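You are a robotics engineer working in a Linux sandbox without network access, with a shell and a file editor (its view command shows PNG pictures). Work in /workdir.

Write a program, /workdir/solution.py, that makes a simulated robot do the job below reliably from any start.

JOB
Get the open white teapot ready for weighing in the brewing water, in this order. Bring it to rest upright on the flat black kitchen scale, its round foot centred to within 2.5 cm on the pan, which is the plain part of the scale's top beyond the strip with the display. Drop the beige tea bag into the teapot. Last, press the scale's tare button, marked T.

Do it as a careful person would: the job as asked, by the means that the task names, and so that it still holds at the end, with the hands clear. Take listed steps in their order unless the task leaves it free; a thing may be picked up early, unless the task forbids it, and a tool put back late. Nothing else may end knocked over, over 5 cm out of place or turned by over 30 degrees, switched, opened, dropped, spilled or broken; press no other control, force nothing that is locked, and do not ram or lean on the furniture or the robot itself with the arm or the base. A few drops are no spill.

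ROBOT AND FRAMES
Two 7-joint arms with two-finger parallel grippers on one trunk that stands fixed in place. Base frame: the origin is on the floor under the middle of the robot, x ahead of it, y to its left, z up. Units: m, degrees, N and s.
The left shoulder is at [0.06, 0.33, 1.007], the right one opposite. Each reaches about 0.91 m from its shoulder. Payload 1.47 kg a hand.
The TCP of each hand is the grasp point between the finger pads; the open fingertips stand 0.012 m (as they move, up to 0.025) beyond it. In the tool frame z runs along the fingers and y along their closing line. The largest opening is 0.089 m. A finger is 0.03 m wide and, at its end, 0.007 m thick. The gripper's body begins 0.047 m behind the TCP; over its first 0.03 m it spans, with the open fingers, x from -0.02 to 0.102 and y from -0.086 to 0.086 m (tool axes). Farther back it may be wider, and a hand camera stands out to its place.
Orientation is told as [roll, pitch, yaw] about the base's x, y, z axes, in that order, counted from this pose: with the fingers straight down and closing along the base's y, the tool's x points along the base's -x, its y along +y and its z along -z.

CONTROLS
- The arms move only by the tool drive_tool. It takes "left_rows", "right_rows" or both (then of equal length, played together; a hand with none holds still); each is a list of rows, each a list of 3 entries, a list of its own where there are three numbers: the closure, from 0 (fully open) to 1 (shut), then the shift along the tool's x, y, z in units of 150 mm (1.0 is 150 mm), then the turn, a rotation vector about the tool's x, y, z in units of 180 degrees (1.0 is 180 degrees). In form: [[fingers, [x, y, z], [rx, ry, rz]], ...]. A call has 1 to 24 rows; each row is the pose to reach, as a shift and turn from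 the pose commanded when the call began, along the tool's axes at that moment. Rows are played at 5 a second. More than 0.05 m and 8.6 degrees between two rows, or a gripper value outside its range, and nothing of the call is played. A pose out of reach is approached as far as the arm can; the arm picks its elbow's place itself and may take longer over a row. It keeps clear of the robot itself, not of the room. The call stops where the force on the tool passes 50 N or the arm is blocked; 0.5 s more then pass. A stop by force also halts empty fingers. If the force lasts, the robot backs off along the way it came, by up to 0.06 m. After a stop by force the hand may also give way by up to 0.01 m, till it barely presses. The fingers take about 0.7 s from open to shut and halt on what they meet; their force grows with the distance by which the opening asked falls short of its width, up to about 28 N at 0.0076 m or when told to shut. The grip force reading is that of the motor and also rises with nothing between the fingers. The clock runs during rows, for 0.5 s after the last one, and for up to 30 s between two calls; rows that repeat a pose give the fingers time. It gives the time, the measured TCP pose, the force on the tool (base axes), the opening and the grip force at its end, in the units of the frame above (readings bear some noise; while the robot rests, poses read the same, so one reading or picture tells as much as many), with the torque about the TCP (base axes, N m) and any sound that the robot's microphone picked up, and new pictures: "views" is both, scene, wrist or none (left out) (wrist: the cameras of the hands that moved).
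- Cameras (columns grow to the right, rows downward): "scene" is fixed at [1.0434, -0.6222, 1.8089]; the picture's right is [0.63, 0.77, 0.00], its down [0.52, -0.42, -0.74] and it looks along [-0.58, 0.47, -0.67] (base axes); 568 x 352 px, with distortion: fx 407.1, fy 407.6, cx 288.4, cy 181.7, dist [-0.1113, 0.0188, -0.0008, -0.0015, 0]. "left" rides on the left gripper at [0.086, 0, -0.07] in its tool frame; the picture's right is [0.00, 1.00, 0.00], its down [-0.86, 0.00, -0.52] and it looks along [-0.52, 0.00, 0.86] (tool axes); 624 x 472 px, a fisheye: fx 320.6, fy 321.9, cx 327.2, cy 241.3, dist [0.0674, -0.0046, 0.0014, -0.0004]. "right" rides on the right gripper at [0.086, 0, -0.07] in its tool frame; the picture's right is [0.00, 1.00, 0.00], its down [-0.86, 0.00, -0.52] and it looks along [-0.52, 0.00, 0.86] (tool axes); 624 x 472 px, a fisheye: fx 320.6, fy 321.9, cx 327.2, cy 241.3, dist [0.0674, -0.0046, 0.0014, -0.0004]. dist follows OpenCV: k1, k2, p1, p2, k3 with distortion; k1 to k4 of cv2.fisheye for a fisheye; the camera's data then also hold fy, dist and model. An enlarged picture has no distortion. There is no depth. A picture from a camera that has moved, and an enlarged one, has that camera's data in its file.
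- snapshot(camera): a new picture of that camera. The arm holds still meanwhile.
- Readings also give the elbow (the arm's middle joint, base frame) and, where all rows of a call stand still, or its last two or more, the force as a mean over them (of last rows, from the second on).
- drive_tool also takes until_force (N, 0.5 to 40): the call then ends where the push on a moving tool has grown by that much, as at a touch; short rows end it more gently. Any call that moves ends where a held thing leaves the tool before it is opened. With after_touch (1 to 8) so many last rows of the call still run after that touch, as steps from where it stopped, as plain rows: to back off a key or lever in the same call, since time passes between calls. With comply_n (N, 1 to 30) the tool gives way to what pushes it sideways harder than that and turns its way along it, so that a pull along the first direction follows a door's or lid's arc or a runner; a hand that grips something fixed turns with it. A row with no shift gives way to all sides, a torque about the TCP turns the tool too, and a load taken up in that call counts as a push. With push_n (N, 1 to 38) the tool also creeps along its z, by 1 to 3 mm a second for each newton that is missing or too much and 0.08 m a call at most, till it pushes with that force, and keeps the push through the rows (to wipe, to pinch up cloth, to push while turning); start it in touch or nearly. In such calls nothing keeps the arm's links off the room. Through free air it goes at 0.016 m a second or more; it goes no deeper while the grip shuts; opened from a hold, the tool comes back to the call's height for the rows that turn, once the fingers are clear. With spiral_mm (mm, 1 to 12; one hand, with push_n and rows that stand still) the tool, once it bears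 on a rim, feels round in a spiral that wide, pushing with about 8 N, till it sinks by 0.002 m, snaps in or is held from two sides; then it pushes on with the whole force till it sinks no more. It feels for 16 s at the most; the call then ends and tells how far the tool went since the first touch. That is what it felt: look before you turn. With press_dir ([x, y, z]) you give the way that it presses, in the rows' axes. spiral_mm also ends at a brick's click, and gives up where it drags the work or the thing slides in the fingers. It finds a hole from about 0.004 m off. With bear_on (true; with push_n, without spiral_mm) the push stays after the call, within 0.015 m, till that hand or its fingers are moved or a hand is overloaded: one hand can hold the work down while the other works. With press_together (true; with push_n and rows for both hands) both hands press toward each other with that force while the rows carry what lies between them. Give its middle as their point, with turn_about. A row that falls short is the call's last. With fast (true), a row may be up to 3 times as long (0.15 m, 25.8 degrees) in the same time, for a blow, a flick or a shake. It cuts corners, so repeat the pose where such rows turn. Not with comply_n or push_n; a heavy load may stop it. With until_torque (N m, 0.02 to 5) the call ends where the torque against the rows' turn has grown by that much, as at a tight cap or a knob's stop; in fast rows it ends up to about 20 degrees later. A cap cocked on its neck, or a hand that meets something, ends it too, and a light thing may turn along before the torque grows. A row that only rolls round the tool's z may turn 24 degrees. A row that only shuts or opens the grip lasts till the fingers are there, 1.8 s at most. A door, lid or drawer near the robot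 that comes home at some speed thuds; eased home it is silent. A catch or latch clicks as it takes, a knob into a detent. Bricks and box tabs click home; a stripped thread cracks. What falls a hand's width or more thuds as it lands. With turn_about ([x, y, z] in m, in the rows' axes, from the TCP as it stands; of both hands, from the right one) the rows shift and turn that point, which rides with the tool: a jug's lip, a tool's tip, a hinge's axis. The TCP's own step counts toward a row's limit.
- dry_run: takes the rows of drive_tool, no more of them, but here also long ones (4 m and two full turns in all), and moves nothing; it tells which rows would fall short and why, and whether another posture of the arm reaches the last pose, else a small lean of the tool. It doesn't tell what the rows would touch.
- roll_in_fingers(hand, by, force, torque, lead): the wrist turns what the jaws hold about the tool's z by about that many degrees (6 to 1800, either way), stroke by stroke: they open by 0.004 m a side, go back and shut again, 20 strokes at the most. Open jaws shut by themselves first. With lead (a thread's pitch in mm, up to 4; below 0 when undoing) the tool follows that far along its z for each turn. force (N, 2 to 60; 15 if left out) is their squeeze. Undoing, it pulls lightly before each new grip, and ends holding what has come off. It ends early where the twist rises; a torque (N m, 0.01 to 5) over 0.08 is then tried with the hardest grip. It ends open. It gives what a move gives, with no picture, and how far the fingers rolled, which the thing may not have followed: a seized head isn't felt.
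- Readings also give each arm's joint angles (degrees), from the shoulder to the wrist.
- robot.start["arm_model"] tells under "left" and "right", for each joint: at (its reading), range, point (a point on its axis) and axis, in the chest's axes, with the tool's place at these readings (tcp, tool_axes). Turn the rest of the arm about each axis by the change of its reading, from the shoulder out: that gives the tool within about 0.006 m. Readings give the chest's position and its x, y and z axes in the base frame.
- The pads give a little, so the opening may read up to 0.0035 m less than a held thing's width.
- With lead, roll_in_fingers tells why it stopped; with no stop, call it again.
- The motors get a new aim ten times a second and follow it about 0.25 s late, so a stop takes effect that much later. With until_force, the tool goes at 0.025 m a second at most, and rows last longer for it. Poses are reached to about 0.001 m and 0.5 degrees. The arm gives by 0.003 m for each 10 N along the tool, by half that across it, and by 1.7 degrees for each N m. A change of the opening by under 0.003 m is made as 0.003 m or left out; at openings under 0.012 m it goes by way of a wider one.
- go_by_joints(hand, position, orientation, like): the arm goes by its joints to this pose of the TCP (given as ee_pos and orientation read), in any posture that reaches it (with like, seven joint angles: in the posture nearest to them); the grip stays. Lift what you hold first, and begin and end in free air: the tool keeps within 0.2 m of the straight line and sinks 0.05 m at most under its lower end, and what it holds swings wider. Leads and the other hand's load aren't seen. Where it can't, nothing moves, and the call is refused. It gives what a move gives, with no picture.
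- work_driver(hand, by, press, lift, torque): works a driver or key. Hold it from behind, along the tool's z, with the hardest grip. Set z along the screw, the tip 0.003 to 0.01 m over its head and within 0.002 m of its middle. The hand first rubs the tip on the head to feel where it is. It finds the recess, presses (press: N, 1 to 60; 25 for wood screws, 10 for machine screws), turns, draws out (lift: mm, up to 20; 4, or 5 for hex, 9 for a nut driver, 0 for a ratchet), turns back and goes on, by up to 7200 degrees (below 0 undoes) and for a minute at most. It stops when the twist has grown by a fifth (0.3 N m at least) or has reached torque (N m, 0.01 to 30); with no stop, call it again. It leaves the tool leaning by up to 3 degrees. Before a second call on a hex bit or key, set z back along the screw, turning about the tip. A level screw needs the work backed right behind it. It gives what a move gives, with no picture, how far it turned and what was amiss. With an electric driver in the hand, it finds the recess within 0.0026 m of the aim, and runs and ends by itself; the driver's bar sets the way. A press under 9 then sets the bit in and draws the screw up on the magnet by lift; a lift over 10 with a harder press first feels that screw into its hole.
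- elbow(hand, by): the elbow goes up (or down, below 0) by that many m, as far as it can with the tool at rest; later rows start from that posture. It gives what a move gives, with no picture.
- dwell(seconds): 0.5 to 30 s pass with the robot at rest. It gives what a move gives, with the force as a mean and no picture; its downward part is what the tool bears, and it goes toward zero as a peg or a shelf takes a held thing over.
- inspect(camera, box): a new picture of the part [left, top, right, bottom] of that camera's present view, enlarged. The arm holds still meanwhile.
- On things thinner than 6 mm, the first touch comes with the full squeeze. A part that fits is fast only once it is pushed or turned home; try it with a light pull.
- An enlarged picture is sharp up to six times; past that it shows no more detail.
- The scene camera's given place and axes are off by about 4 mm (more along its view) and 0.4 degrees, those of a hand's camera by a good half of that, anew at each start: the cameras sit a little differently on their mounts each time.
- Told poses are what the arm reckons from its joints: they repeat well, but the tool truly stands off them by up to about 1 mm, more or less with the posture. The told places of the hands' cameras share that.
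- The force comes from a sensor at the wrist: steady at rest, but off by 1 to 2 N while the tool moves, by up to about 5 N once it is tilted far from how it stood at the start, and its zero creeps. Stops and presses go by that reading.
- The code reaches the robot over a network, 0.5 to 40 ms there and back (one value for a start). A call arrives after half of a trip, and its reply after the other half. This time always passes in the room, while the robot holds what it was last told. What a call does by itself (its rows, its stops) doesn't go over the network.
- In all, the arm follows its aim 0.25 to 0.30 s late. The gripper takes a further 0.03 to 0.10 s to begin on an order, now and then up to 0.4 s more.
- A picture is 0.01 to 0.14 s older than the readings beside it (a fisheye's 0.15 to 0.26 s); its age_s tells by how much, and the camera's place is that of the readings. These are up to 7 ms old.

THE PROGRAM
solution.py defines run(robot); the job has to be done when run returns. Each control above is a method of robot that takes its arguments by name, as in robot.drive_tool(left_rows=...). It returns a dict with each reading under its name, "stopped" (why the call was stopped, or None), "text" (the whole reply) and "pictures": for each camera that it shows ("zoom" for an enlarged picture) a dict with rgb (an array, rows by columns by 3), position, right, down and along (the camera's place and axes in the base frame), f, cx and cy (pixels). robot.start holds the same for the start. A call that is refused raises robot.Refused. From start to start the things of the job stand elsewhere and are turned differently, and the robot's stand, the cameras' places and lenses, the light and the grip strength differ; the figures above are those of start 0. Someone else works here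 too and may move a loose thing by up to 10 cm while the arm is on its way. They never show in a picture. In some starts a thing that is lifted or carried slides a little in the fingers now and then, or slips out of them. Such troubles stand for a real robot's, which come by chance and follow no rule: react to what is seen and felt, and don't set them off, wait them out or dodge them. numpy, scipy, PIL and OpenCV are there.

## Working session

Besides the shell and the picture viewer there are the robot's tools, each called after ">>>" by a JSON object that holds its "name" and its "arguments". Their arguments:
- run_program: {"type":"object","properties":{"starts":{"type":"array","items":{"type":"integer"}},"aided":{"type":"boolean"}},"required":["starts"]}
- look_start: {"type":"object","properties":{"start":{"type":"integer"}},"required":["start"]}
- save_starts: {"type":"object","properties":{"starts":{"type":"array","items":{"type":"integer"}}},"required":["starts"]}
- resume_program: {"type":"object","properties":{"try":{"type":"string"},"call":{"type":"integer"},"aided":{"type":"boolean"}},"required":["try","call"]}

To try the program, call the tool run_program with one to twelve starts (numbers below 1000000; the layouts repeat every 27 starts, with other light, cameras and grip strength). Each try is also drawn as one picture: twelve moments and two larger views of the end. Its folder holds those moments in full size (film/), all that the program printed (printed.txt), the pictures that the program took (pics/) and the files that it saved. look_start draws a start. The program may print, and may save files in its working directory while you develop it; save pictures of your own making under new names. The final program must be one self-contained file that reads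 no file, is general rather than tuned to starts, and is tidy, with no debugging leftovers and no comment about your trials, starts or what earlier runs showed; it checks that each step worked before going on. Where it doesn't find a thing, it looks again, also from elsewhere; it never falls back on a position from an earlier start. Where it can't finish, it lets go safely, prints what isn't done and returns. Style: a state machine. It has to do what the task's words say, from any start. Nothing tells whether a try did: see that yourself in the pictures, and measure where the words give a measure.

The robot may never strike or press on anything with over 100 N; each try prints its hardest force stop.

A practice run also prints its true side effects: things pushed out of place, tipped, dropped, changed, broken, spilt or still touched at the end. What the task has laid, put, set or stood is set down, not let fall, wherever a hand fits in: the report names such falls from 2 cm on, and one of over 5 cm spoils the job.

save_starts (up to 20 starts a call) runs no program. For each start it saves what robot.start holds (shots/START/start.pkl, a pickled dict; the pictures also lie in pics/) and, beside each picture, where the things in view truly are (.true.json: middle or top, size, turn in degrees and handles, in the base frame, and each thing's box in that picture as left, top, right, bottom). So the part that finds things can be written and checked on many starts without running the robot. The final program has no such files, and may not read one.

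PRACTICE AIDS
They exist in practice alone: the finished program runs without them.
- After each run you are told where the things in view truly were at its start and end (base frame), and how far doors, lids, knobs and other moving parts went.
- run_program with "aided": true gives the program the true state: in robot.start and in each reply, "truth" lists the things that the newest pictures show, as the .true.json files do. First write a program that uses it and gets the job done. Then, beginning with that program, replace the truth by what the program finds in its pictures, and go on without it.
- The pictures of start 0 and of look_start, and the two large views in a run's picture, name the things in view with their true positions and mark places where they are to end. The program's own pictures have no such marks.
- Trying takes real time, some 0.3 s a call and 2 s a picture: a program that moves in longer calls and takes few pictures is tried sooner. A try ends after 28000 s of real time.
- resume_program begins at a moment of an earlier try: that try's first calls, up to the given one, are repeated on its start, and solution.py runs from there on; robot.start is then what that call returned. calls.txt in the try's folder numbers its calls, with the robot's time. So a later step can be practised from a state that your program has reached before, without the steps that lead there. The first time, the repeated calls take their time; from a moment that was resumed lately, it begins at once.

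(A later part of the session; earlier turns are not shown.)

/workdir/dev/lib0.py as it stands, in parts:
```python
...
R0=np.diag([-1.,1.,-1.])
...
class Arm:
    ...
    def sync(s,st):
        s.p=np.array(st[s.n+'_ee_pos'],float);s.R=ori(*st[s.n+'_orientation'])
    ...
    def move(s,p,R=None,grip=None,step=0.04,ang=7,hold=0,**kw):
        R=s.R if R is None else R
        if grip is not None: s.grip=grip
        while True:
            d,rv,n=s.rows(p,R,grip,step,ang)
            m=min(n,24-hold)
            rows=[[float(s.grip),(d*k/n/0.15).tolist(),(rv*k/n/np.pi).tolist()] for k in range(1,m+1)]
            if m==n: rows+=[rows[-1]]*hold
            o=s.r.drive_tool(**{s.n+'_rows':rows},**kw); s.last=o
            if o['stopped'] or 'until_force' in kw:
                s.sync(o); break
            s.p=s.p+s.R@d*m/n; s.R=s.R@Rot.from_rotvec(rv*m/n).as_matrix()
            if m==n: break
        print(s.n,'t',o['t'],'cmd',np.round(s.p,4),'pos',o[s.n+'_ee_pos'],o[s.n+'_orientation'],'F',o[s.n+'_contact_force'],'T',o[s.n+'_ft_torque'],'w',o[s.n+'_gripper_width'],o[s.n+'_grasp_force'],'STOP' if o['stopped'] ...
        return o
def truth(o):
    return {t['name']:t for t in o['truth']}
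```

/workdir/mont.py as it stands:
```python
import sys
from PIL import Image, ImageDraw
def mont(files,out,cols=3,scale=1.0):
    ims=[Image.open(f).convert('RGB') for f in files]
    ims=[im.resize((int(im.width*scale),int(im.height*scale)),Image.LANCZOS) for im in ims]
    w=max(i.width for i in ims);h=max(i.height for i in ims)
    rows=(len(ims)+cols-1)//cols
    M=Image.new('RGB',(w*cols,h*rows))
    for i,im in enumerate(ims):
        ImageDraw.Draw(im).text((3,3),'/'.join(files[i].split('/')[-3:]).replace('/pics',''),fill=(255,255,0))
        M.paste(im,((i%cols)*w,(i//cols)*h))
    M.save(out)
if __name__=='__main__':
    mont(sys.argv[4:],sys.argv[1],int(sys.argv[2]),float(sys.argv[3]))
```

View /workdir/pics/a.png

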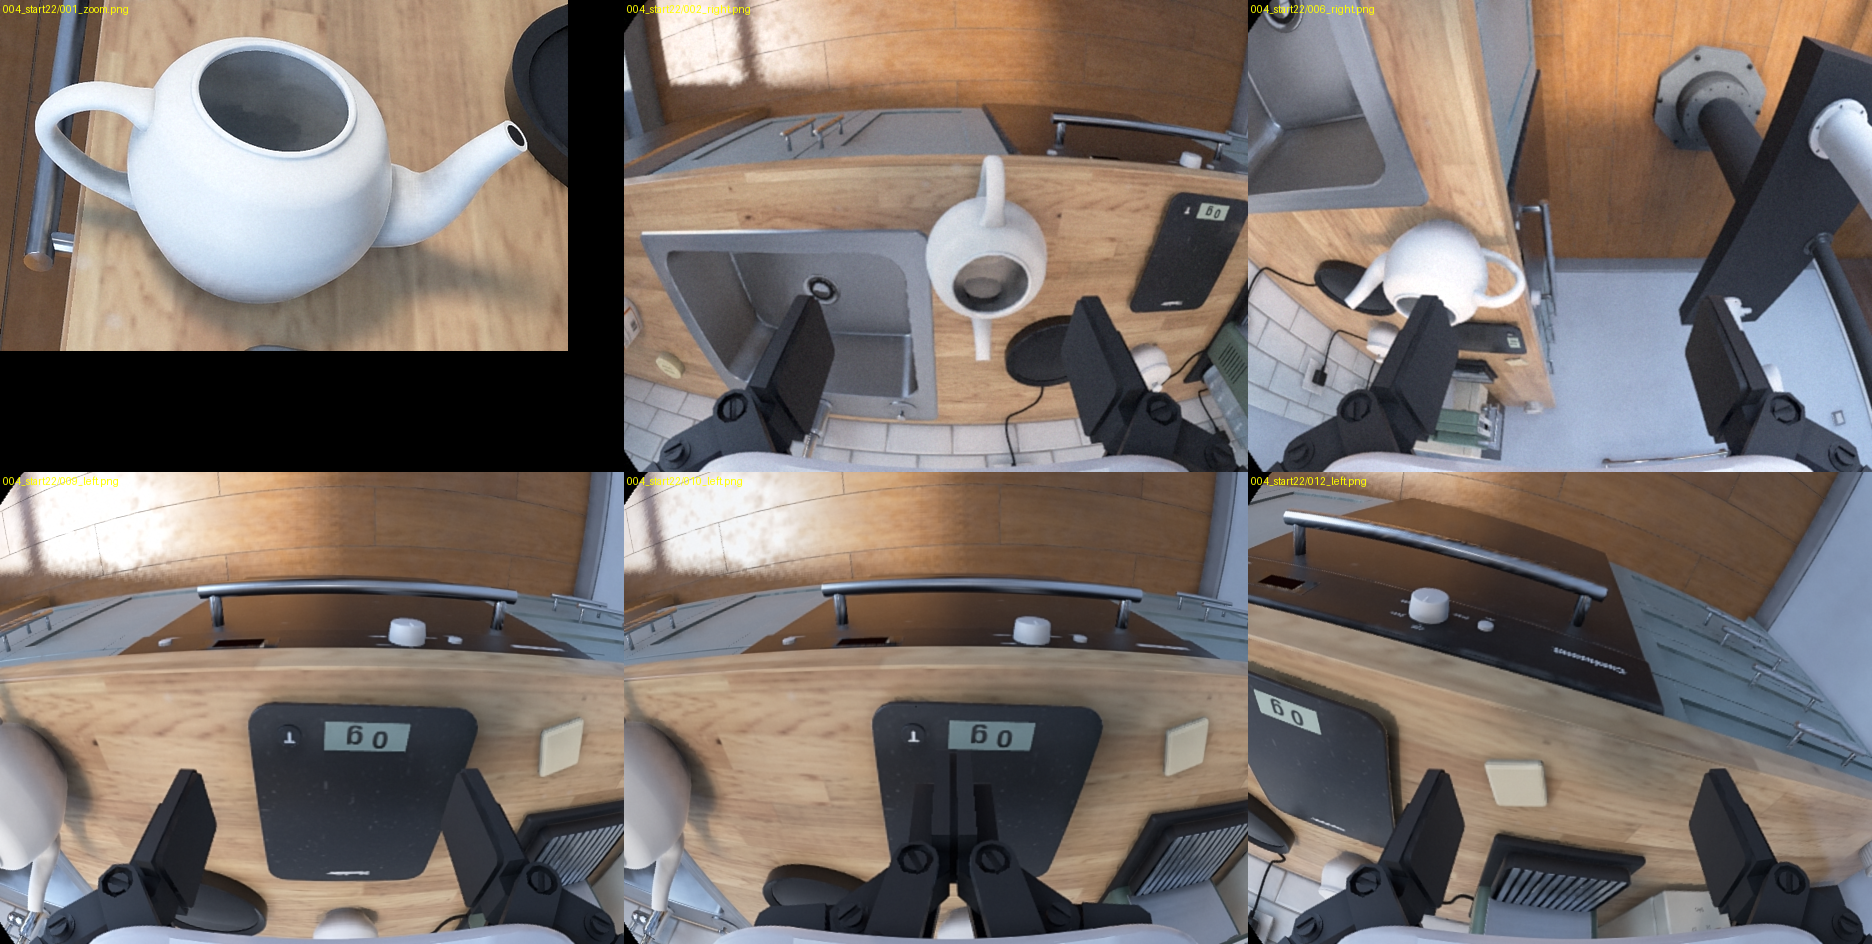

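View /workdir/runs/004_start22/film.png

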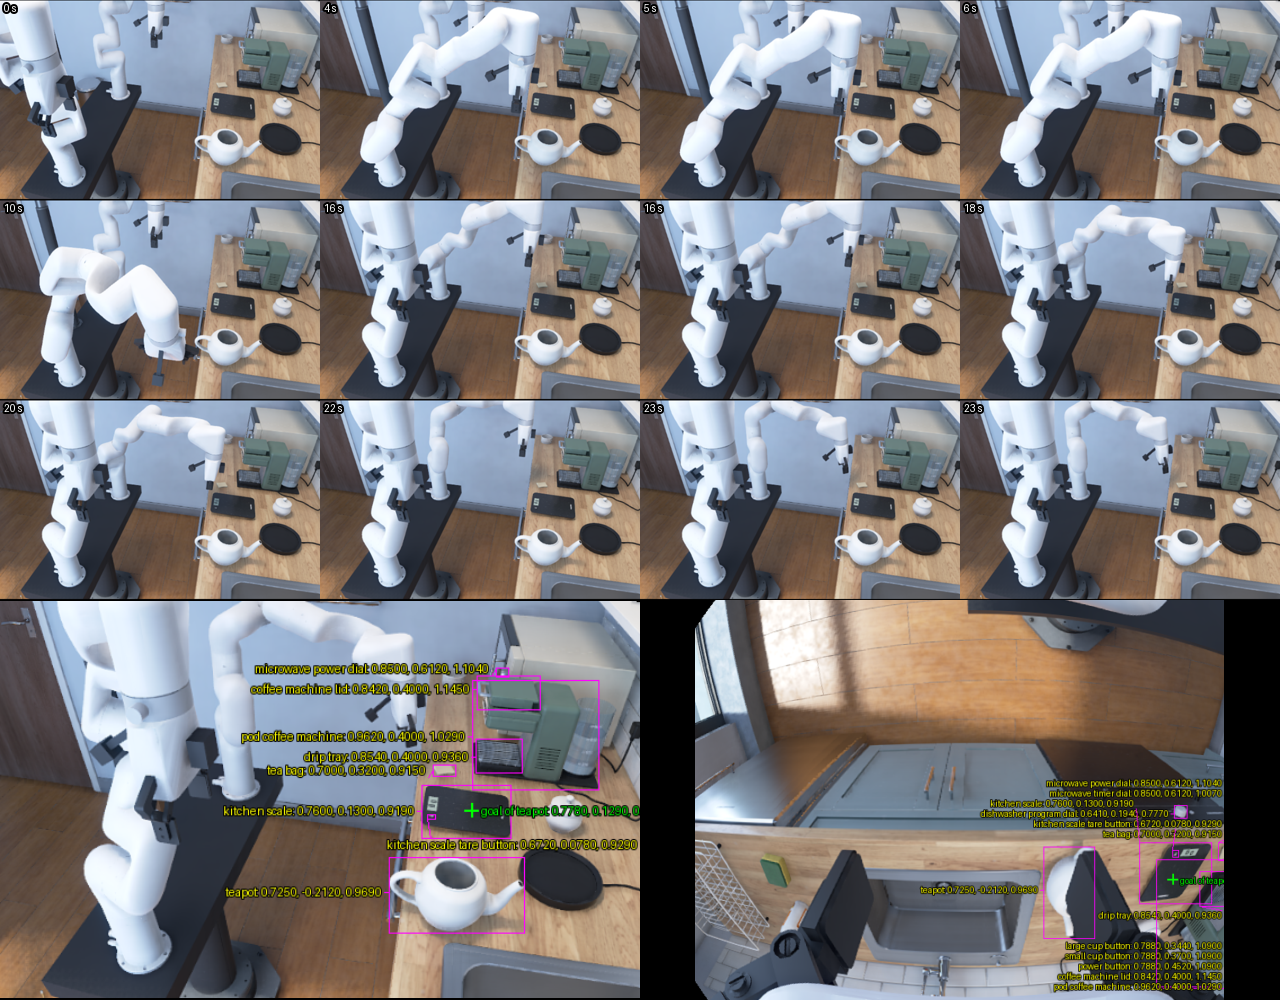

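```bash
cd /workdir; cat > dev/cam.py <<'E'
import numpy as np, cv2, json
from PIL import Image
def load(path):
    d=json.load(open(path+'.json'))
    d['rgb']=np.array(Image.open(path+'.png').convert('RGB'))
    for k in ('position','right','down','along'): d[k]=np.array(d[k],float)
    return d
def project(c,P):
    P=np.asarray(P,float); q=(P-c['position'])@np.array([c['right'],c['down'],c['along']]).T
    x,y,z=q[...,0],q[...,1],q[...,2]
    m=c.get('model'); 
    if m=='fisheye':
        r=np.hypot(x,y)+1e-12; t=np.arctan2(r,z); k=c['dist']; t2=t*t
        s=t*(1+t2*(k[0]+t2*(k[1]+t2*(k[2]+t2*k[3]))))/r; u,v=x*s,y*s
    else:
        u,v=x/z,y/z
        if m=='radial':
            k1,k2,p1,p2,k3=c['dist']; r2=u*u+v*v; s=1+r2*(k1+r2*(k2+r2*k3))
            u,v=u*s+2*p1*u*v+p2*(r2+2*u*u), v*s+p1*(r2+2*v*v)+2*p2*u*v
    return np.stack([c['f']*u+c['cx'],c.get('fy',c['f'])*v+c['cy']],-1)
def rays(c,px):
    px=np.asarray(px,float); sh=px.shape[:-1]; px=px.reshape(-1,1,2)
    K=np.array([[c['f'],0,c['cx']],[0,c.get('fy',c['f']),c['cy']],[0,0,1]])
    m=c.get('model')
    if m=='fisheye': n=cv2.fisheye.undistortPoints(px,K,np.array(c['dist'],float))
    else: n=cv2.undistortPoints(px,K,np.array(c['dist'],float) if m=='radial' else None)
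    n=n.reshape(-1,2); d=n[:,:1]*c['right']+n[:,1:]*c['down']+c['along']
    return (d/np.linalg.norm(d,axis=1,keepdims=True)).reshape(*sh,3)
def onplane(c,px,val,ax=2):
    d=rays(c,px); t=(val-c['position'][ax])/d[...,ax]
    return c['position']+d*t[...,None]
def plane_view(c,origin,u,v,nu,nv,res):
    a,b=np.meshgrid(np.arange(nu)*res,np.arange(nv)*res)
    P=np.array(origin)+a[...,None]*np.array(u)+b[...,None]*np.array(v)
    m=project(c,P).astype(np.float32)
    return cv2.remap(c['rgb'],m[...,0],m[...,1],cv2.INTER_CUBIC)
def grid(im,res,step=0.01,lab=None):
    im=im.copy(); k=step/res
    for i in range(int(im.shape[1]/k)+1):
        x=int(round(i*k)); ov=im[:,x:x+1].astype(float); im[:,x:x+1]=(ov*0.6+np.array([255,0,0] if i%5==0 else [0,0,255])*0.4)
    for i in range(int(im.shape[0]/k)+1):
        x=int(round(i*k)); ov=im[x:x+1].astype(float); im[x:x+1]=(ov*0.6+np.array([255,0,0] if i%5==0 else [0,0,255])*0.4)
    return im
E
python3 - <<'E'
import sys; sys.path.insert(0,'dev')
from cam import *
P='runs/004_start22/pics/'
res=0.0004
z=load(P+'001_zoom'); r=load(P+'006_right'); t=load(P+'002_right'); l=load(P+'009_left'); l2=load(P+'012_left')
a=grid(plane_view(z,[0.575,-0.212,1.06],[1,0,0],[0,0,-1],750,450,res),res)
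b=grid(plane_view(r,[0.575,-0.212,1.06],[1,0,0],[0,0,-1],750,450,res),res)
c=grid(plane_view(t,[0.575,-0.122,1.029],[1,0,0],[0,-1,0],750,450,res),res)
d=grid(plane_view(l,[0.628,0.22,0.928],[1,0,0],[0,-1,0],750,450,res),res)
Image.fromarray(np.vstack([np.hstack([a,b]),np.hstack([c,d])])).save('pics/a.png')
E
```

```text
(no output)
```

View /workdir/pics/a.png

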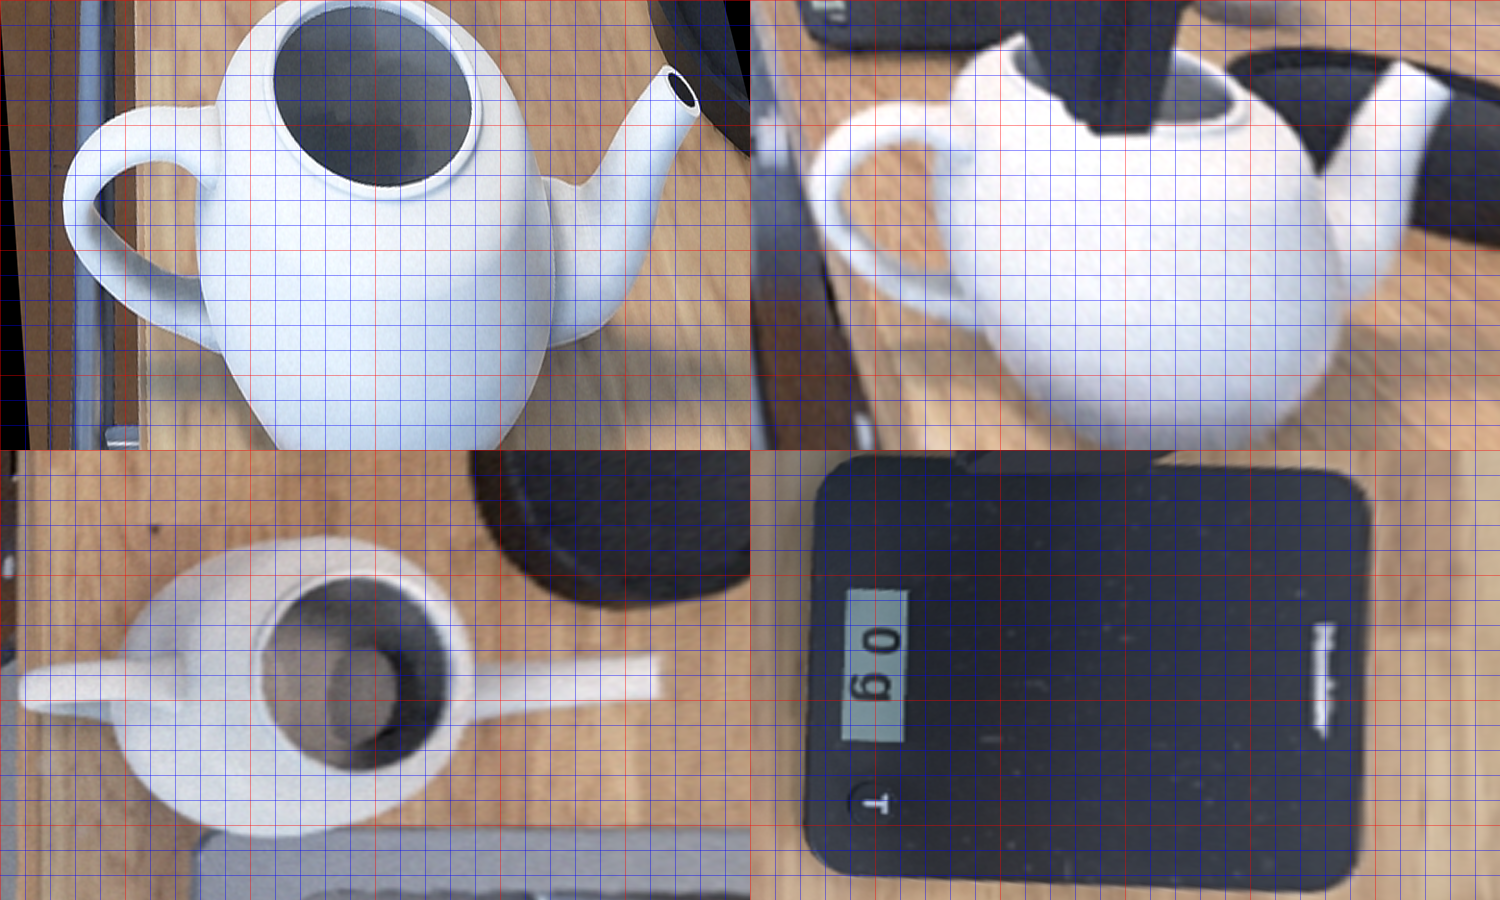

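```bash
cd /workdir; cat > dev/kin.py <<'E'
import numpy as np,pickle
from scipy.spatial.transform import Rotation as Rot
from scipy.optimize import least_squares
def fk(m,q,chest=np.array([0,0,1.007]),pts=False):
    R=np.eye(3);t=np.zeros(3);P=[]
    for i in range(7):
        a=np.array(m['axis'][i]);p=np.array(m['point'][i])
        P.append(R@p+t+chest)
        Ri=Rot.from_rotvec(a/np.linalg.norm(a)*np.radians(q[i]-m['at'][i])).as_matrix()
        t=R@(p-Ri@p)+t;R=R@Ri
    out=R@np.array(m['tcp'])+t+chest,R@np.array(m['tool_axes']).T
    return out+(np.array(P),) if pts else out
def aim(az,tilt):
    a,t=np.radians([az,tilt]);z=np.array([np.sin(t)*np.cos(a),np.sin(t)*np.sin(a),-np.cos(t)]);x=np.array([np.cos(t)*np.cos(a),np.cos(t)*np.sin(a),np.sin(t)])
    return np.array([x,np.cross(z,x),z]).T
def ik(m,p,R,q0):
    lo,hi=np.array(m['range']).T
    def f(q):
        a,b=fk(m,q); return np.r_[(a-p)*1000,Rot.from_matrix(R@b.T).as_rotvec()*200,(q-q0)*0.002]
    r=least_squares(f,np.clip(q0,lo+1,hi-1),bounds=(lo,hi)); return r.x,np.linalg.norm(r.fun[:6])
E
python3 - <<'E'
import sys; sys.path.insert(0,'dev')
from kin import *
np.set_printoptions(precision=3,suppress=True,linewidth=150)
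for s in range(0,14):
    st=pickle.load(open(f'shots/{s}/start.pkl','rb')); print(s,st['left_joint angles'],st['right_joint angles'],np.round(st['right_ee_pos'],2))
M=st['arm_model']
for h in ('left','right'):
    for q in ([0]*7,[0,0,0,90,0,90,0]):
        p,R,P=fk(M[h],q,pts=True); print(h,q,p,R.T.round(2).tolist(),P.round(3).tolist())
for h,p,az,t in [('right',[.6,-.2,1.2],0,31),('right',[.6,-.2,1.15],0,31),('right',[.6,-.2,.98],0,50),('right',[.66,.13,1.01],0,50),('right',[.66,.13,1.01],0,70),('right',[.66,.13,1.01],-20,70),('right',[.66,.23,1.01],0,70),('left',[.778,.13,1.07],-15,35),('left',[.7,.32,.92],20,10),('left',[.672,.078,.94],0,35),('right',[.672,.078,.94],30,35)]:
    q,e=ik(M[h],np.array(p),aim(az,t),np.array([0,0,0,90,0,90,0.])); print(h,p,az,t,q.round(0),round(e,1))
E
grep -n "joint" runs/004_start22/printed.txt | head
```

```text
0 [51.4, -22.9, -8.3, 78.6, -3.9, 124.1, -138.4] [-40.2, -7.7, 2.9, 82.9, 0.4, 104.7, 142.7] [ 0.38 -0.57  1.22]
1 [54.4, -23.7, -9.8, 80.2, -4.7, 123.1, -137.1] [39.5, -16.4, 2.8, 85.8, 0.9, 110.6, -137.5] [ 0.3  -0.1   1.25]
2 [55.3, -25.1, -10.1, 82.5, -5.1, 122.3, -136.7] [35.6, -8.6, 0.5, 83.9, 0.1, 104.7, -143.9] [ 0.38 -0.1   1.22]
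3 [41.6, -17.8, -0.3, 82.7, -0.1, 115.1, -138.6] [-27.6, -7.8, -10.5, 82.9, -1.5, 104.8, 141.6] [ 0.37 -0.59  1.22]
4 [55.1, -24.1, -18.3, 96.2, -7.7, 106.6, -143.9] [-44.1, -21.5, 2.3, 86.0, 0.9, 115.4, 138.3] [ 0.28 -0.52  1.27]
5 [50.0, -18.7, -7.9, 70.4, -3.2, 128.1, -139.5] [34.6, -5.3, 3.3, 80.4, 0.3, 104.9, -142.1] [ 0.38 -0.07  1.22]
6 [82.6, -26.6, -32.8, 80.7, -16.5, 121.0, -136.0] [40.6, -10.1, 4.8, 79.3, 0.9, 110.7, -134.3] [ 0.31 -0.06  1.25]
7 [39.7, -12.5, 1.0, 70.3, 0.3, 122.3, -139.2] [57.3, -12.2, -19.4, 81.1, -4.3, 110.3, -143.3] [ 0.37 -0.13  1.25]
8 [73.3, -34.1, -27.5, 99.5, -16.1, 110.7, -135.8] [44.9, -10.6, -8.2, 85.7, -1.5, 104.6, -143.4] [ 0.38 -0.11  1.22]
9 [42.5, -18.6, -2.8, 74.8, -1.1, 123.6, -140.7] [48.3, -11.4, -11.2, 86.4, -2.3, 104.7, -143.2] [ 0.38 -0.11  1.22]
10 [60.3, -25.3, -21.5, 89.9, -9.8, 113.5, -143.3] [-36.7, -7.7, 3.2, 82.9, 0.4, 104.7, 146.6] [ 0.4  -0.55  1.22]
11 [52.8, -23.4, -8.8, 81.7, -4.1, 121.3, -137.4] [18.8, 10.2, 18.5, 62.2, -3.4, 108.1, -144.0] [ 0.46 -0.06  1.22]
12 [66.0, -25.1, -24.9, 95.6, -10.8, 107.2, -139.9] [-37.7, -7.8, 1.9, 83.1, 0.2, 104.7, 144.4] [ 0.39 -0.56  1.22]
13 [58.6, -18.3, -21.2, 82.8, -7.0, 114.3, -144.4] [58.9, -15.4, -20.0, 89.3, -5.5, 105.1, -141.9] [ 0.37 -0.13  1.22]
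left [0, 0, 0, 0, 0, 0, 0] [-0.041  0.33   1.889] [[-1.0, 0.0, 0.0], [-0.0, -1.0, 0.0], [0.0, 0.0, 1.0]] [[0.06, 0.33, 1.007], [0.06, 0.33, 1.007], [0.06, 0.33, 1.3], [0.113, 0.33, 1.3], [0.035, 0.33, 1.642], [0.035, 0.33, 1.642], [-0.041, 0.33, 1.74]]
left [0, 0, 0, 90, 0, 90, 0] [0.531 0.33  1.131] [[1.0, -0.0, -0.0], [-0.0, -1.0, 0.0], [-0.0, -0.0, -1.0]] [[0.06, 0.33, 1.007], [0.06, 0.33, 1.007], [0.06, 0.33, 1.3], [0.113, 0.33, 1.3], [0.455, 0.33, 1.377], [0.455, 0.33, 1.377], [0.531, 0.33, 1.28]]
right [0, 0, 0, 0, 0, 0, 0] [-0.041 -0.33   1.889] [[-1.0, 0.0, 0.0], [-0.0, -1.0, 0.0], [0.0, 0.0, 1.0]] [[0.06, -0.33, 1.007], [0.06, -0.33, 1.007], [0.06, -0.33, 1.3], [0.113, -0.33, 1.3], [0.035, -0.33, 1.643], [0.035, -0.33, 1.643], [-0.041, -0.33, 1.74]]
right [0, 0, 0, 90, 0, 90, 0] [ 0.531 -0.33   1.131] [[1.0, -0.0, -0.0], [-0.0, -1.0, 0.0], [-0.0, -0.0, -1.0]] [[0.06, -0.33, 1.007], [0.06, -0.33, 1.007], [0.06, -0.33, 1.3], [0.113, -0.33, 1.3], [0.455, -0.33, 1.377], [0.455, -0.33, 1.377], [0.531, -0.33, 1.28]]
right [0.6, -0.2, 1.2] 0 31 [ 6. -6.  9. 97. -8. 59. 18.] 0.0
right [0.6, -0.2, 1.15] 0 31 [  6.  -7.  10. 106.  -9.  51.  20.] 0.0
right [0.6, -0.2, 0.98] 0 50 [  4.  -2.   4. 131. -87.   7.  92.] 0.0
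right [0.66, 0.13, 1.01] 0 50 [ 49.  35.  -7.  78. -49.  39.  76.] 0.0
right [0.66, 0.13, 1.01] 0 70 [ 40.  34.   9.  86. -95.  46. 112.] 0.0
right [0.66, 0.13, 1.01] -20 70 [ 60.  46. -13.  67. -68.  62. 105.] 0.0
right [0.66, 0.23, 1.01] 0 70 [ 63.  53. -20.  59. -64.  42.  97.] 0.0
left [0.778, 0.13, 1.07] -15 35 [12. 30.  5. 74. -4. 41.  3.] 0.0
left [0.7, 0.32, 0.92] 20 10 [ 5. 28. -4. 89. -2. 53. 23.] 0.0
left [0.672, 0.078, 0.94] 0 35 [ 29.  21.  -5. 107. -32.  23.  50.] 0.0
right [0.672, 0.078, 0.94] 30 35 [ 29.  33.   6.  90. -12.  22.  13.] 0.0
11:left_joint angles: [61.1, -20.5, -21.9, 93.0, -7.8, 106.0, -141.7]
19:right_joint angles: [-156.5, -43.7, 98.1, 21.8, 62.4, 129.2, 175.1]
21:right hand out of reach, approached as far as the arm can: row 12 (row 12: joint 7 at its end (1 is at the shoulder); short by 0.029 m and 0.0 degrees)
22:right joints allow a turn about the tool's z of: [0.0, -350.0]
```

```bash
cd /workdir; cat >> dev/lib0.py <<'E'
def aim(az,tilt):
    a,t=np.radians([az,tilt]);z=np.array([np.sin(t)*np.cos(a),np.sin(t)*np.sin(a),-np.cos(t)]);x=np.array([np.cos(t)*np.cos(a),np.cos(t)*np.sin(a),np.sin(t)])
    return np.array([x,np.cross(z,x),z]).T
def euler(R): return Rot.from_matrix(R@R0).as_euler('xyz',degrees=True).tolist()
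def byjoints(A,p,R,like):
    o=A.r.go_by_joints(hand=A.n,position=[float(v) for v in p],orientation=euler(R),like=like); A.sync(o); A.last=o
    print(A.n,'J t',o['t'],o[A.n+'_ee_pos'],o[A.n+'_orientation'],o[A.n+'_joint angles'],o['stopped']); return o
def show(o,*names):
    T=truth(o)
    for n in names:
        if n in T: print('   ',n,{k:v for k,v in T[n].items() if k in('centre','yaw','tilt','foot_top_z','now')})
E
sed -i "s/'w',o\[s.n+'_gripper_width'\]/'J',np.round(o[s.n+'_joint angles']).astype(int).tolist(),'w',o[s.n+'_gripper_width']/" dev/lib0.py
cat dev/lib0.py > solution.py; cat >> solution.py <<'E'
def run(robot):
    st=robot.start
    T=truth(st)
    L=Arm(robot,'left',st);R=Arm(robot,'right',st)
    pot=np.array(T['teapot']['centre']);pot[2]=0.91
    byjoints(R,[0.5,-0.25,1.2],aim(0,31),[10,-20,0,105,0,60,10])
    byjoints(L,[0.5,0.25,1.2],aim(0,31),[-10,-20,0,105,0,60,-10])
    o=R.move([pot[0]-0.08,pot[1],1.17],aim(0,31),views='both')
    for tilt,r,h in [(35,0.104,0.078),(60,0.106,0.07)]:
        pot=np.array(truth(o)['teapot']['centre']);pot[2]=0.91
        Rg=aim(0,tilt); g=pot+[-r,0,h]
        R.move(g-0.06*Rg[:,2],Rg,grip=0.3,views='both')
        R.move(g,Rg,step=0.015,views='both')
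        o=R.move(g,Rg,grip=1,hold=4,views='both'); show(o,'teapot')
        o=R.move(g+[0,0,0.03],Rg,step=0.006,hold=3,views='both'); show(o,'teapot')
        o=robot.dwell(seconds=3); print(o['right_contact_force'],o['right_ft_torque'])
        o=robot.snapshot(camera='scene'); show(o,'teapot')
        o=R.move(g+[0,0,-0.003],Rg,step=0.006,hold=3,views='scene'); show(o,'teapot')
        o=R.move(R.p,Rg,grip=0.3,hold=3,views='scene'); show(o,'teapot')
        o=R.move(g-0.06*Rg[:,2],Rg,views='both'); show(o,'teapot')
E
```

```text
(no output)
```

>>> {"name": "run_program", "arguments": {"starts": [22], "aided": true}}

```text
start 22: the program crashed; ended at 9 s after 3 calls; force stops 0; side effects: none; picture: runs/005_start22/film.png
truly, at the start (base frame, m): teapot middle [0.725, -0.212, 0.969], turned -180.0 degrees; kitchen scale pan top [0.778, 0.129, 0.928], turned -92.0 degrees; tea bag middle [0.7, 0.32, 0.915]; kitchen scale tare button middle [0.672, 0.078, 0.929], slid to -0.0 (shut 0.0, open 0.002)
truly, at the end (base frame, m): teapot middle [0.725, -0.212, 0.969], turned -180.0 degrees; kitchen scale pan top [0.778, 0.129, 0.928], turned -92.0 degrees; tea bag middle [0.7, 0.32, 0.915]; teapot top [0.721, -0.212, 0.918], turned -180.0 degrees; kitchen scale tare button middle [0.672, 0.078, 0.929], slid to -0.0 (shut 0.0, open 0.002); large cup button middle [0.788, 0.344, 1.09], slid to -0.0 (shut 0.0, open 0.002); small cup button middle [0.788, 0.37, 1.09], slid to -0.0 (shut 0.0, open 0.002); coffee machine lid middle [0.842, 0.4, 1.145], turned to -0.0 degrees (shut 0.0, open 100.0); kitchen scale middle [0.76, 0.13, 0.919], turned -92.0 degrees; kettle base middle [0.968, -0.067, 0.921], turned -170.0 degrees; dishwasher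 program dial middle [0.641, 0.194, 0.777], turned to 0.0 degrees (shut 0.0, open 240.0)
truly, parts that move: kitchen scale tare button slides from 0 (shut) to 2 (open) mm: -0 at the start, -0 to -0 on the way, -0 at the end; large cup button slides from 0 (shut) to 2 (open) mm: -0 at the start, -0 to -0 on the way, -0 at the end; small cup button slides from 0 (shut) to 2 (open) mm: -0 at the start, -0 to -0 on the way, -0 at the end; power button slides from 0 (shut) to 2 (open) mm: -0 at the start, -0 to -0 on the way, -0 at the end; coffee machine lid turns from 0 (shut) to 100 (open) degrees: -0 at the start, -0 to -0 on the way, -0 at the end; dishwasher program dial turns from 0 (shut) to 240 (open) degrees: 0 at the start, 0 to 0 on the way, 0 at the end
right J t 3.1 [0.5002, -0.2501, 1.1998] [-0.1, 30.9, -179.9] [15.9, -26.6, -1.8, 115.9, -9.0, 60.8, 16.2] None
left J t 6.8 [0.4998, 0.2494, 1.2] [0.2, 31.0, 179.9] [-8.6, -28.1, 15.8, 116.1, 4.3, 60.3, 6.2] None
right t 8.9 cmd [ 0.645 -0.212  1.17 ] pos [0.6438, -0.2126, 1.172] [0.0, 31.0, -179.9] F [-0.4, 0.2, 0.1] T [-0.02, -0.05, -0.01] J [15, 1, -2, 94, -8, 55, 16] w 0.0888 0.1  
Traceback (most recent call last):
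  File "solution.py", line 51, in run
    pot=np.array(truth(o)['teapot']['centre']);pot[2]=0.91
                 ~~~~~~~~~~~~~~~~~~^^^^^^^^^^
KeyError: 'centre'
```

```bash
cd /workdir; python3 - <<'E'
for f in ('dev/lib0.py','solution.py'):
    s=open(f).read().replace("return {t['name']:t for t in o['truth']}","return {t['name']+('_floor' if t['name']=='teapot' and 'top' in t else ''):t for t in o['truth']}")
    open(f,'w').write(s)
E
```

```text
(no output)
```

>>> {"name": "run_program", "arguments": {"starts": [22], "aided": true}}

```text
start 22: the program ran to its end; ended at 45 s after 21 calls; force stops 0; side effects: none; picture: runs/006_start22/film.png
truly, at the start (base frame, m): teapot middle [0.725, -0.212, 0.969], turned -180.0 degrees; kitchen scale pan top [0.778, 0.129, 0.928], turned -92.0 degrees; tea bag middle [0.7, 0.32, 0.915]; kitchen scale tare button middle [0.672, 0.078, 0.929], slid to -0.0 (shut 0.0, open 0.002)
truly, at the end (base frame, m): teapot middle [0.824, -0.215, 0.969], turned 180.0 degrees; kitchen scale pan top [0.778, 0.129, 0.928], turned -92.0 degrees; tea bag middle [0.7, 0.32, 0.915]; kitchen scale tare button middle [0.672, 0.078, 0.929], slid to -0.0 (shut 0.0, open 0.002); large cup button middle [0.788, 0.344, 1.09], slid to -0.0 (shut 0.0, open 0.002); small cup button middle [0.788, 0.37, 1.09], slid to -0.0 (shut 0.0, open 0.002); kettle base middle [0.968, -0.067, 0.921], turned -170.0 degrees; kitchen scale middle [0.76, 0.13, 0.919], turned -92.0 degrees; coffee machine lid middle [0.842, 0.4, 1.145], turned to -0.0 degrees (shut 0.0, open 100.0); dishwasher program dial middle [0.641, 0.194, 0.777], turned to 0.0 degrees (shut 0.0, open 240.0)
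truly, parts that move: kitchen scale tare button slides from 0 (shut) to 2 (open) mm: -0 at the start, -0 to -0 on the way, -0 at the end; large cup button slides from 0 (shut) to 2 (open) mm: -0 at the start, -0 to -0 on the way, -0 at the end; small cup button slides from 0 (shut) to 2 (open) mm: -0 at the start, -0 to -0 on the way, -0 at the end; power button slides from 0 (shut) to 2 (open) mm: -0 at the start, -0 to -0 on the way, -0 at the end; coffee machine lid turns from 0 (shut) to 100 (open) degrees: -0 at the start, -0 to -0 on the way, -0 at the end; dishwasher program dial turns from 0 (shut) to 240 (open) degrees: 0 at the start, 0 to 0 on the way, 0 at the end
'yaw': 180.0, 'tilt': 0, 'foot_top_z': [0.91, 1.029]}
right t 24.7 cmd [ 0.621 -0.212  0.985] pos [0.6207, -0.2125, 0.9857] [0.0, 35.0, 180.0] F [-0.5, 0.1, 0.0] T [-0.01, -0.06, -0.01] J [12, 1, 0, 127, -22, 19, 31] w 0.0621 0.0  
    teapot {'centre': [0.824, -0.214, 0.969], 'yaw': 180.0, 'tilt': 0, 'foot_top_z': [0.91, 1.029]}
right t 26.5 cmd [ 0.5866 -0.212   1.0371] pos [0.5872, -0.2121, 1.0375] [0.0, 35.0, 180.0] F [-0.7, 0.0, 0.4] T [0.01, -0.05, 0.01] J [14, -9, 1, 129, -18, 27, 28] w 0.0621 0.1  
    teapot {'centre': [0.824, -0.214, 0.969], 'yaw': 180.0, 'tilt': 0, 'foot_top_z': [0.91, 1.029]}
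right t 28.8 cmd [ 0.666 -0.214  1.01 ] pos [0.6665, -0.2146, 1.0106] [0.2, 60.1, 180.0] F [-1.2, 0.4, 0.2] T [-0.03, -0.05, -0.04] J [2, 7, 5, 117, -117, 8, 121] w 0.0621 0.1  
right t 30.3 cmd [ 0.718 -0.214  0.98 ] pos [0.7186, -0.2146, 0.9811] [0.2, 60.2, 179.9] F [-1.2, 0.3, 0.4] T [-0.02, -0.04, -0.03] J [1, 18, 6, 106, -121, 8, 123] w 0.0621 0.0  
right t 32.3 cmd [ 0.718 -0.214  0.98 ] pos [0.718, -0.2147, 0.9804] [0.1, 60.2, 180.0] F [-2.0, 0.3, 0.3] T [0.05, 0.02, 0.03] J [1, 18, 6, 106, -122, 8, 124] w 0.0163 24.0  
    teapot {'centre': [0.824, -0.214, 0.969], 'yaw': -180.0, 'tilt': 0, 'foot_top_z': [0.91, 1.029]}
right t 34.7 cmd [ 0.718 -0.214  1.01 ] pos [0.7181, -0.215, 1.0105] [0.1, 59.8, 179.9] F [-1.0, 0.1, -1.9] T [0.04, 0.05, 0.02] J [3, 16, 3, 107, -109, 6, 111] w 0.0163 24.3  
    teapot {'centre': [0.822, -0.215, 0.976], 'yaw': -180.0, 'tilt': 11, 'foot_top_z': [0.893, 1.059]}
[-1.4, 0.2, -2.4] [0.0, 0.12, -0.03]
    teapot {'centre': [0.822, -0.215, 0.976], 'yaw': -180.0, 'tilt': 11, 'foot_top_z': [0.893, 1.059]}
right t 40.6 cmd [ 0.718 -0.214  0.977] pos [0.7172, -0.2145, 0.9806] [-0.1, 60.4, 179.8] F [-1.1, 0.0, 3.3] T [0.05, 0.04, 0.04] J [1, 18, 7, 106, -123, 9, 125] w 0.0163 23.7  
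    teapot {'centre': [0.824, -0.215, 0.969], 'yaw': 180.0, 'tilt': 0, 'foot_top_z': [0.91, 1.029]}
right t 42.8 cmd [ 0.718 -0.214  0.977] pos [0.7177, -0.2141, 0.9807] [0.0, 60.5, 179.7] F [-1.0, 0.5, 0.2] T [-0.03, -0.05, -0.06] J [1, 18, 7, 106, -123, 9, 125] w 0.0627 0.0  
    teapot {'centre': [0.824, -0.215, 0.969], 'yaw': 180.0, 'tilt': 0, 'foot_top_z': [0.91, 1.029]}
right t 44.5 cmd [ 0.666 -0.214  1.01 ] pos [0.6665, -0.214, 1.0105] [0.2, 60.0, 179.9] F [-1.1, 0.4, 0.2] T [-0.03, -0.05, -0.04] J [2, 7, 6, 117, -116, 8, 120] w 0.0627 0.0  
    teapot {'centre': [0.824, -0.215, 0.969], 'yaw': 180.0, 'tilt': 0, 'foot_top_z': [0.91, 1.029]}
```

```bash
cd /workdir; head -16 runs/006_start22/printed.txt | cut -c1-210; P=runs/006_start22/pics; ls $P | grep png | tr '\n' ' '; python3 mont.py pics/a.png 3 0.9 $P/003_right.png $P/004_right.png $P/005_right.png $P/013_right.png $P/015_right.png $P/016_scene.png
```

```text
right J t 3.1 [0.5002, -0.2501, 1.1998] [-0.1, 30.9, -179.9] [15.9, -26.6, -1.8, 115.9, -9.0, 60.8, 16.2] None
left J t 6.8 [0.4998, 0.2494, 1.2] [0.2, 31.0, 179.9] [-8.6, -28.1, 15.8, 116.1, 4.3, 60.3, 6.2] None
right t 8.9 cmd [ 0.645 -0.212  1.17 ] pos [0.6438, -0.2126, 1.172] [0.0, 31.0, -179.9] F [-0.4, 0.2, 0.1] T [-0.02, -0.05, -0.01] J [15, 1, -2, 94, -8, 55, 16] w 0.0888 0.1  
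right t 10.3 cmd [ 0.5866 -0.212   1.0371] pos [0.5857, -0.212, 1.0394] [0.0, 35.2, 180.0] F [-0.3, -0.1, 0.3] T [0.01, 0.0, 0.0] J [14, -10, 0, 129, -18, 27, 28] w 0.0621 0.2  
right t 12.5 cmd [ 0.621 -0.212  0.988] pos [0.6213, -0.2118, 0.9888] [0.0, 35.0, 180.0] F [-0.6, 0.3, 0.2] T [-0.03, -0.06, -0.01] J [12, 1, 0, 127, -22, 20, 30] w 0.0621 0.0  
right t 14.7 cmd [ 0.621 -0.212  0.988] pos [0.6214, -0.2124, 0.9887] [0.0, 35.0, 180.0] F [-0.8, 0.2, -0.1] T [-0.01, -0.11, -0.01] J [12, 0, 0, 127, -21, 20, 30] w 0.0 18.9  
    teapot {'centre': [0.824, -0.214, 0.969], 'yaw': 180.0, 'tilt': 0, 'foot_top_z': [0.91, 1.029]}
right t 17.0 cmd [ 0.621 -0.212  1.018] pos [0.621, -0.2117, 1.0184] [0.0, 35.0, 180.0] F [-0.5, 0.1, 0.1] T [-0.01, -0.06, -0.01] J [13, -2, 0, 124, -18, 24, 27] w 0.0 18.8  
    teapot {'centre': [0.824, -0.214, 0.969], 'yaw': 180.0, 'tilt': 0, 'foot_top_z': [0.91, 1.029]}
[-0.4, 0.0, -0.1] [0.0, -0.05, 0.01]
    teapot {'centre': [0.824, -0.214, 0.969], 'yaw': 180.0, 'tilt': 0, 'foot_top_z': [0.91, 1.029]}
right t 22.9 cmd [ 0.621 -0.212  0.985] pos [0.6207, -0.2126, 0.9857] [0.0, 35.0, 180.0] F [-0.4, 0.3, 0.1] T [-0.04, -0.04, -0.02] J [12, 1, 0, 127, -22, 19, 31] w 0.0 18.9  
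    teapot {'centre': [0.824, -0.214, 0.969], 'yaw': 180.0, 'tilt': 0, 'foot_top_z': [0.91, 1.029]}
right t 24.7 cmd [ 0.621 -0.212  0.985] pos [0.6207, -0.2125, 0.9857] [0.0, 35.0, 180.0] F [-0.5, 0.1, 0.0] T [-0.01, -0.06, -0.01] J [12, 1, 0, 127, -22, 19, 31] w 0.0621 0.0  
    teapot {'centre': [0.824, -0.214, 0.969], 'yaw': 180.0, 'tilt': 0, 'foot_top_z': [0.91, 1.029]}
right t 26.5 cmd [ 0.5866 -0.212   1.0371] pos [0.5872, -0.2121, 1.0375] [0.0, 35.0, 180.0] F [-0.7, 0.0, 0.4] T [0.01, -0.05, 0.01] J [14, -9, 1, 129, -18, 27, 28] w 0.0621 0.1  
000_left.png 000_right.png 000_scene.png 004_right.png 004_scene.png 005_right.png 005_scene.png 006_right.png 006_scene.png 007_right.png 007_scene.png 008_right.png 008_scene.png 010_scene.png 011_scene.png 012_scene.png 013_right.png 013_scene.png 014_right.png 014_scene.png 015_right.png 015_scene.png 016_right.png 016_scene.png 017_right.png 017_scene.png 019_scene.png 020_scene.png 021_scene.png 022_right.png 022_scene.png Traceback (most recent call last):
  File "/workdir/mont.py", line 14, in <module>
    mont(sys.argv[4:],sys.argv[1],int(sys.argv[2]),float(sys.argv[3]))
    ~~~~^^^^^^^^^^^^^^^^^^^^^^^^^^^^^^^^^^^^^^^^^^^^^^^^^^^^^^^^^^^^^^
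  File "/workdir/mont.py", line 4, in mont
    ims=[Image.open(f).convert('RGB') for f in files]
         ~~~~~~~~~~^^^
    fp = builtins.open(filename, "rb")
FileNotFoundError: [Errno 2] No such file or directory: 'runs/006_start22/pics/003_right.png'
```

View /workdir/pics/a.png

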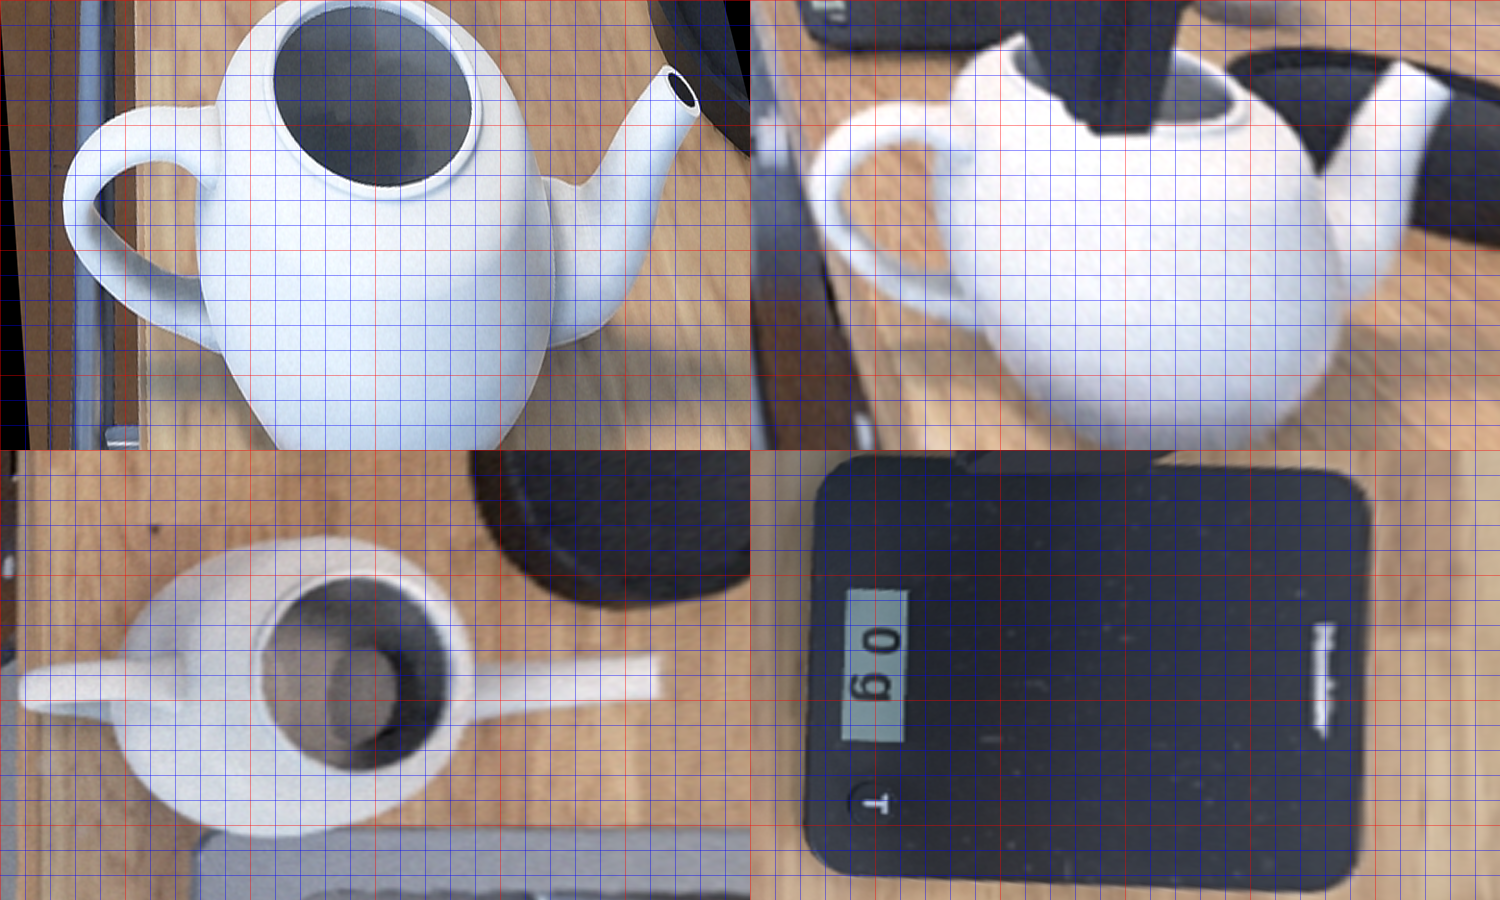

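```bash
cd /workdir; P=runs/006_start22/pics; python3 mont.py pics/a.png 3 0.9 $P/004_right.png $P/005_right.png $P/014_right.png $P/016_right.png $P/017_right.png $P/017_scene.png
```

```text
(no output)
```

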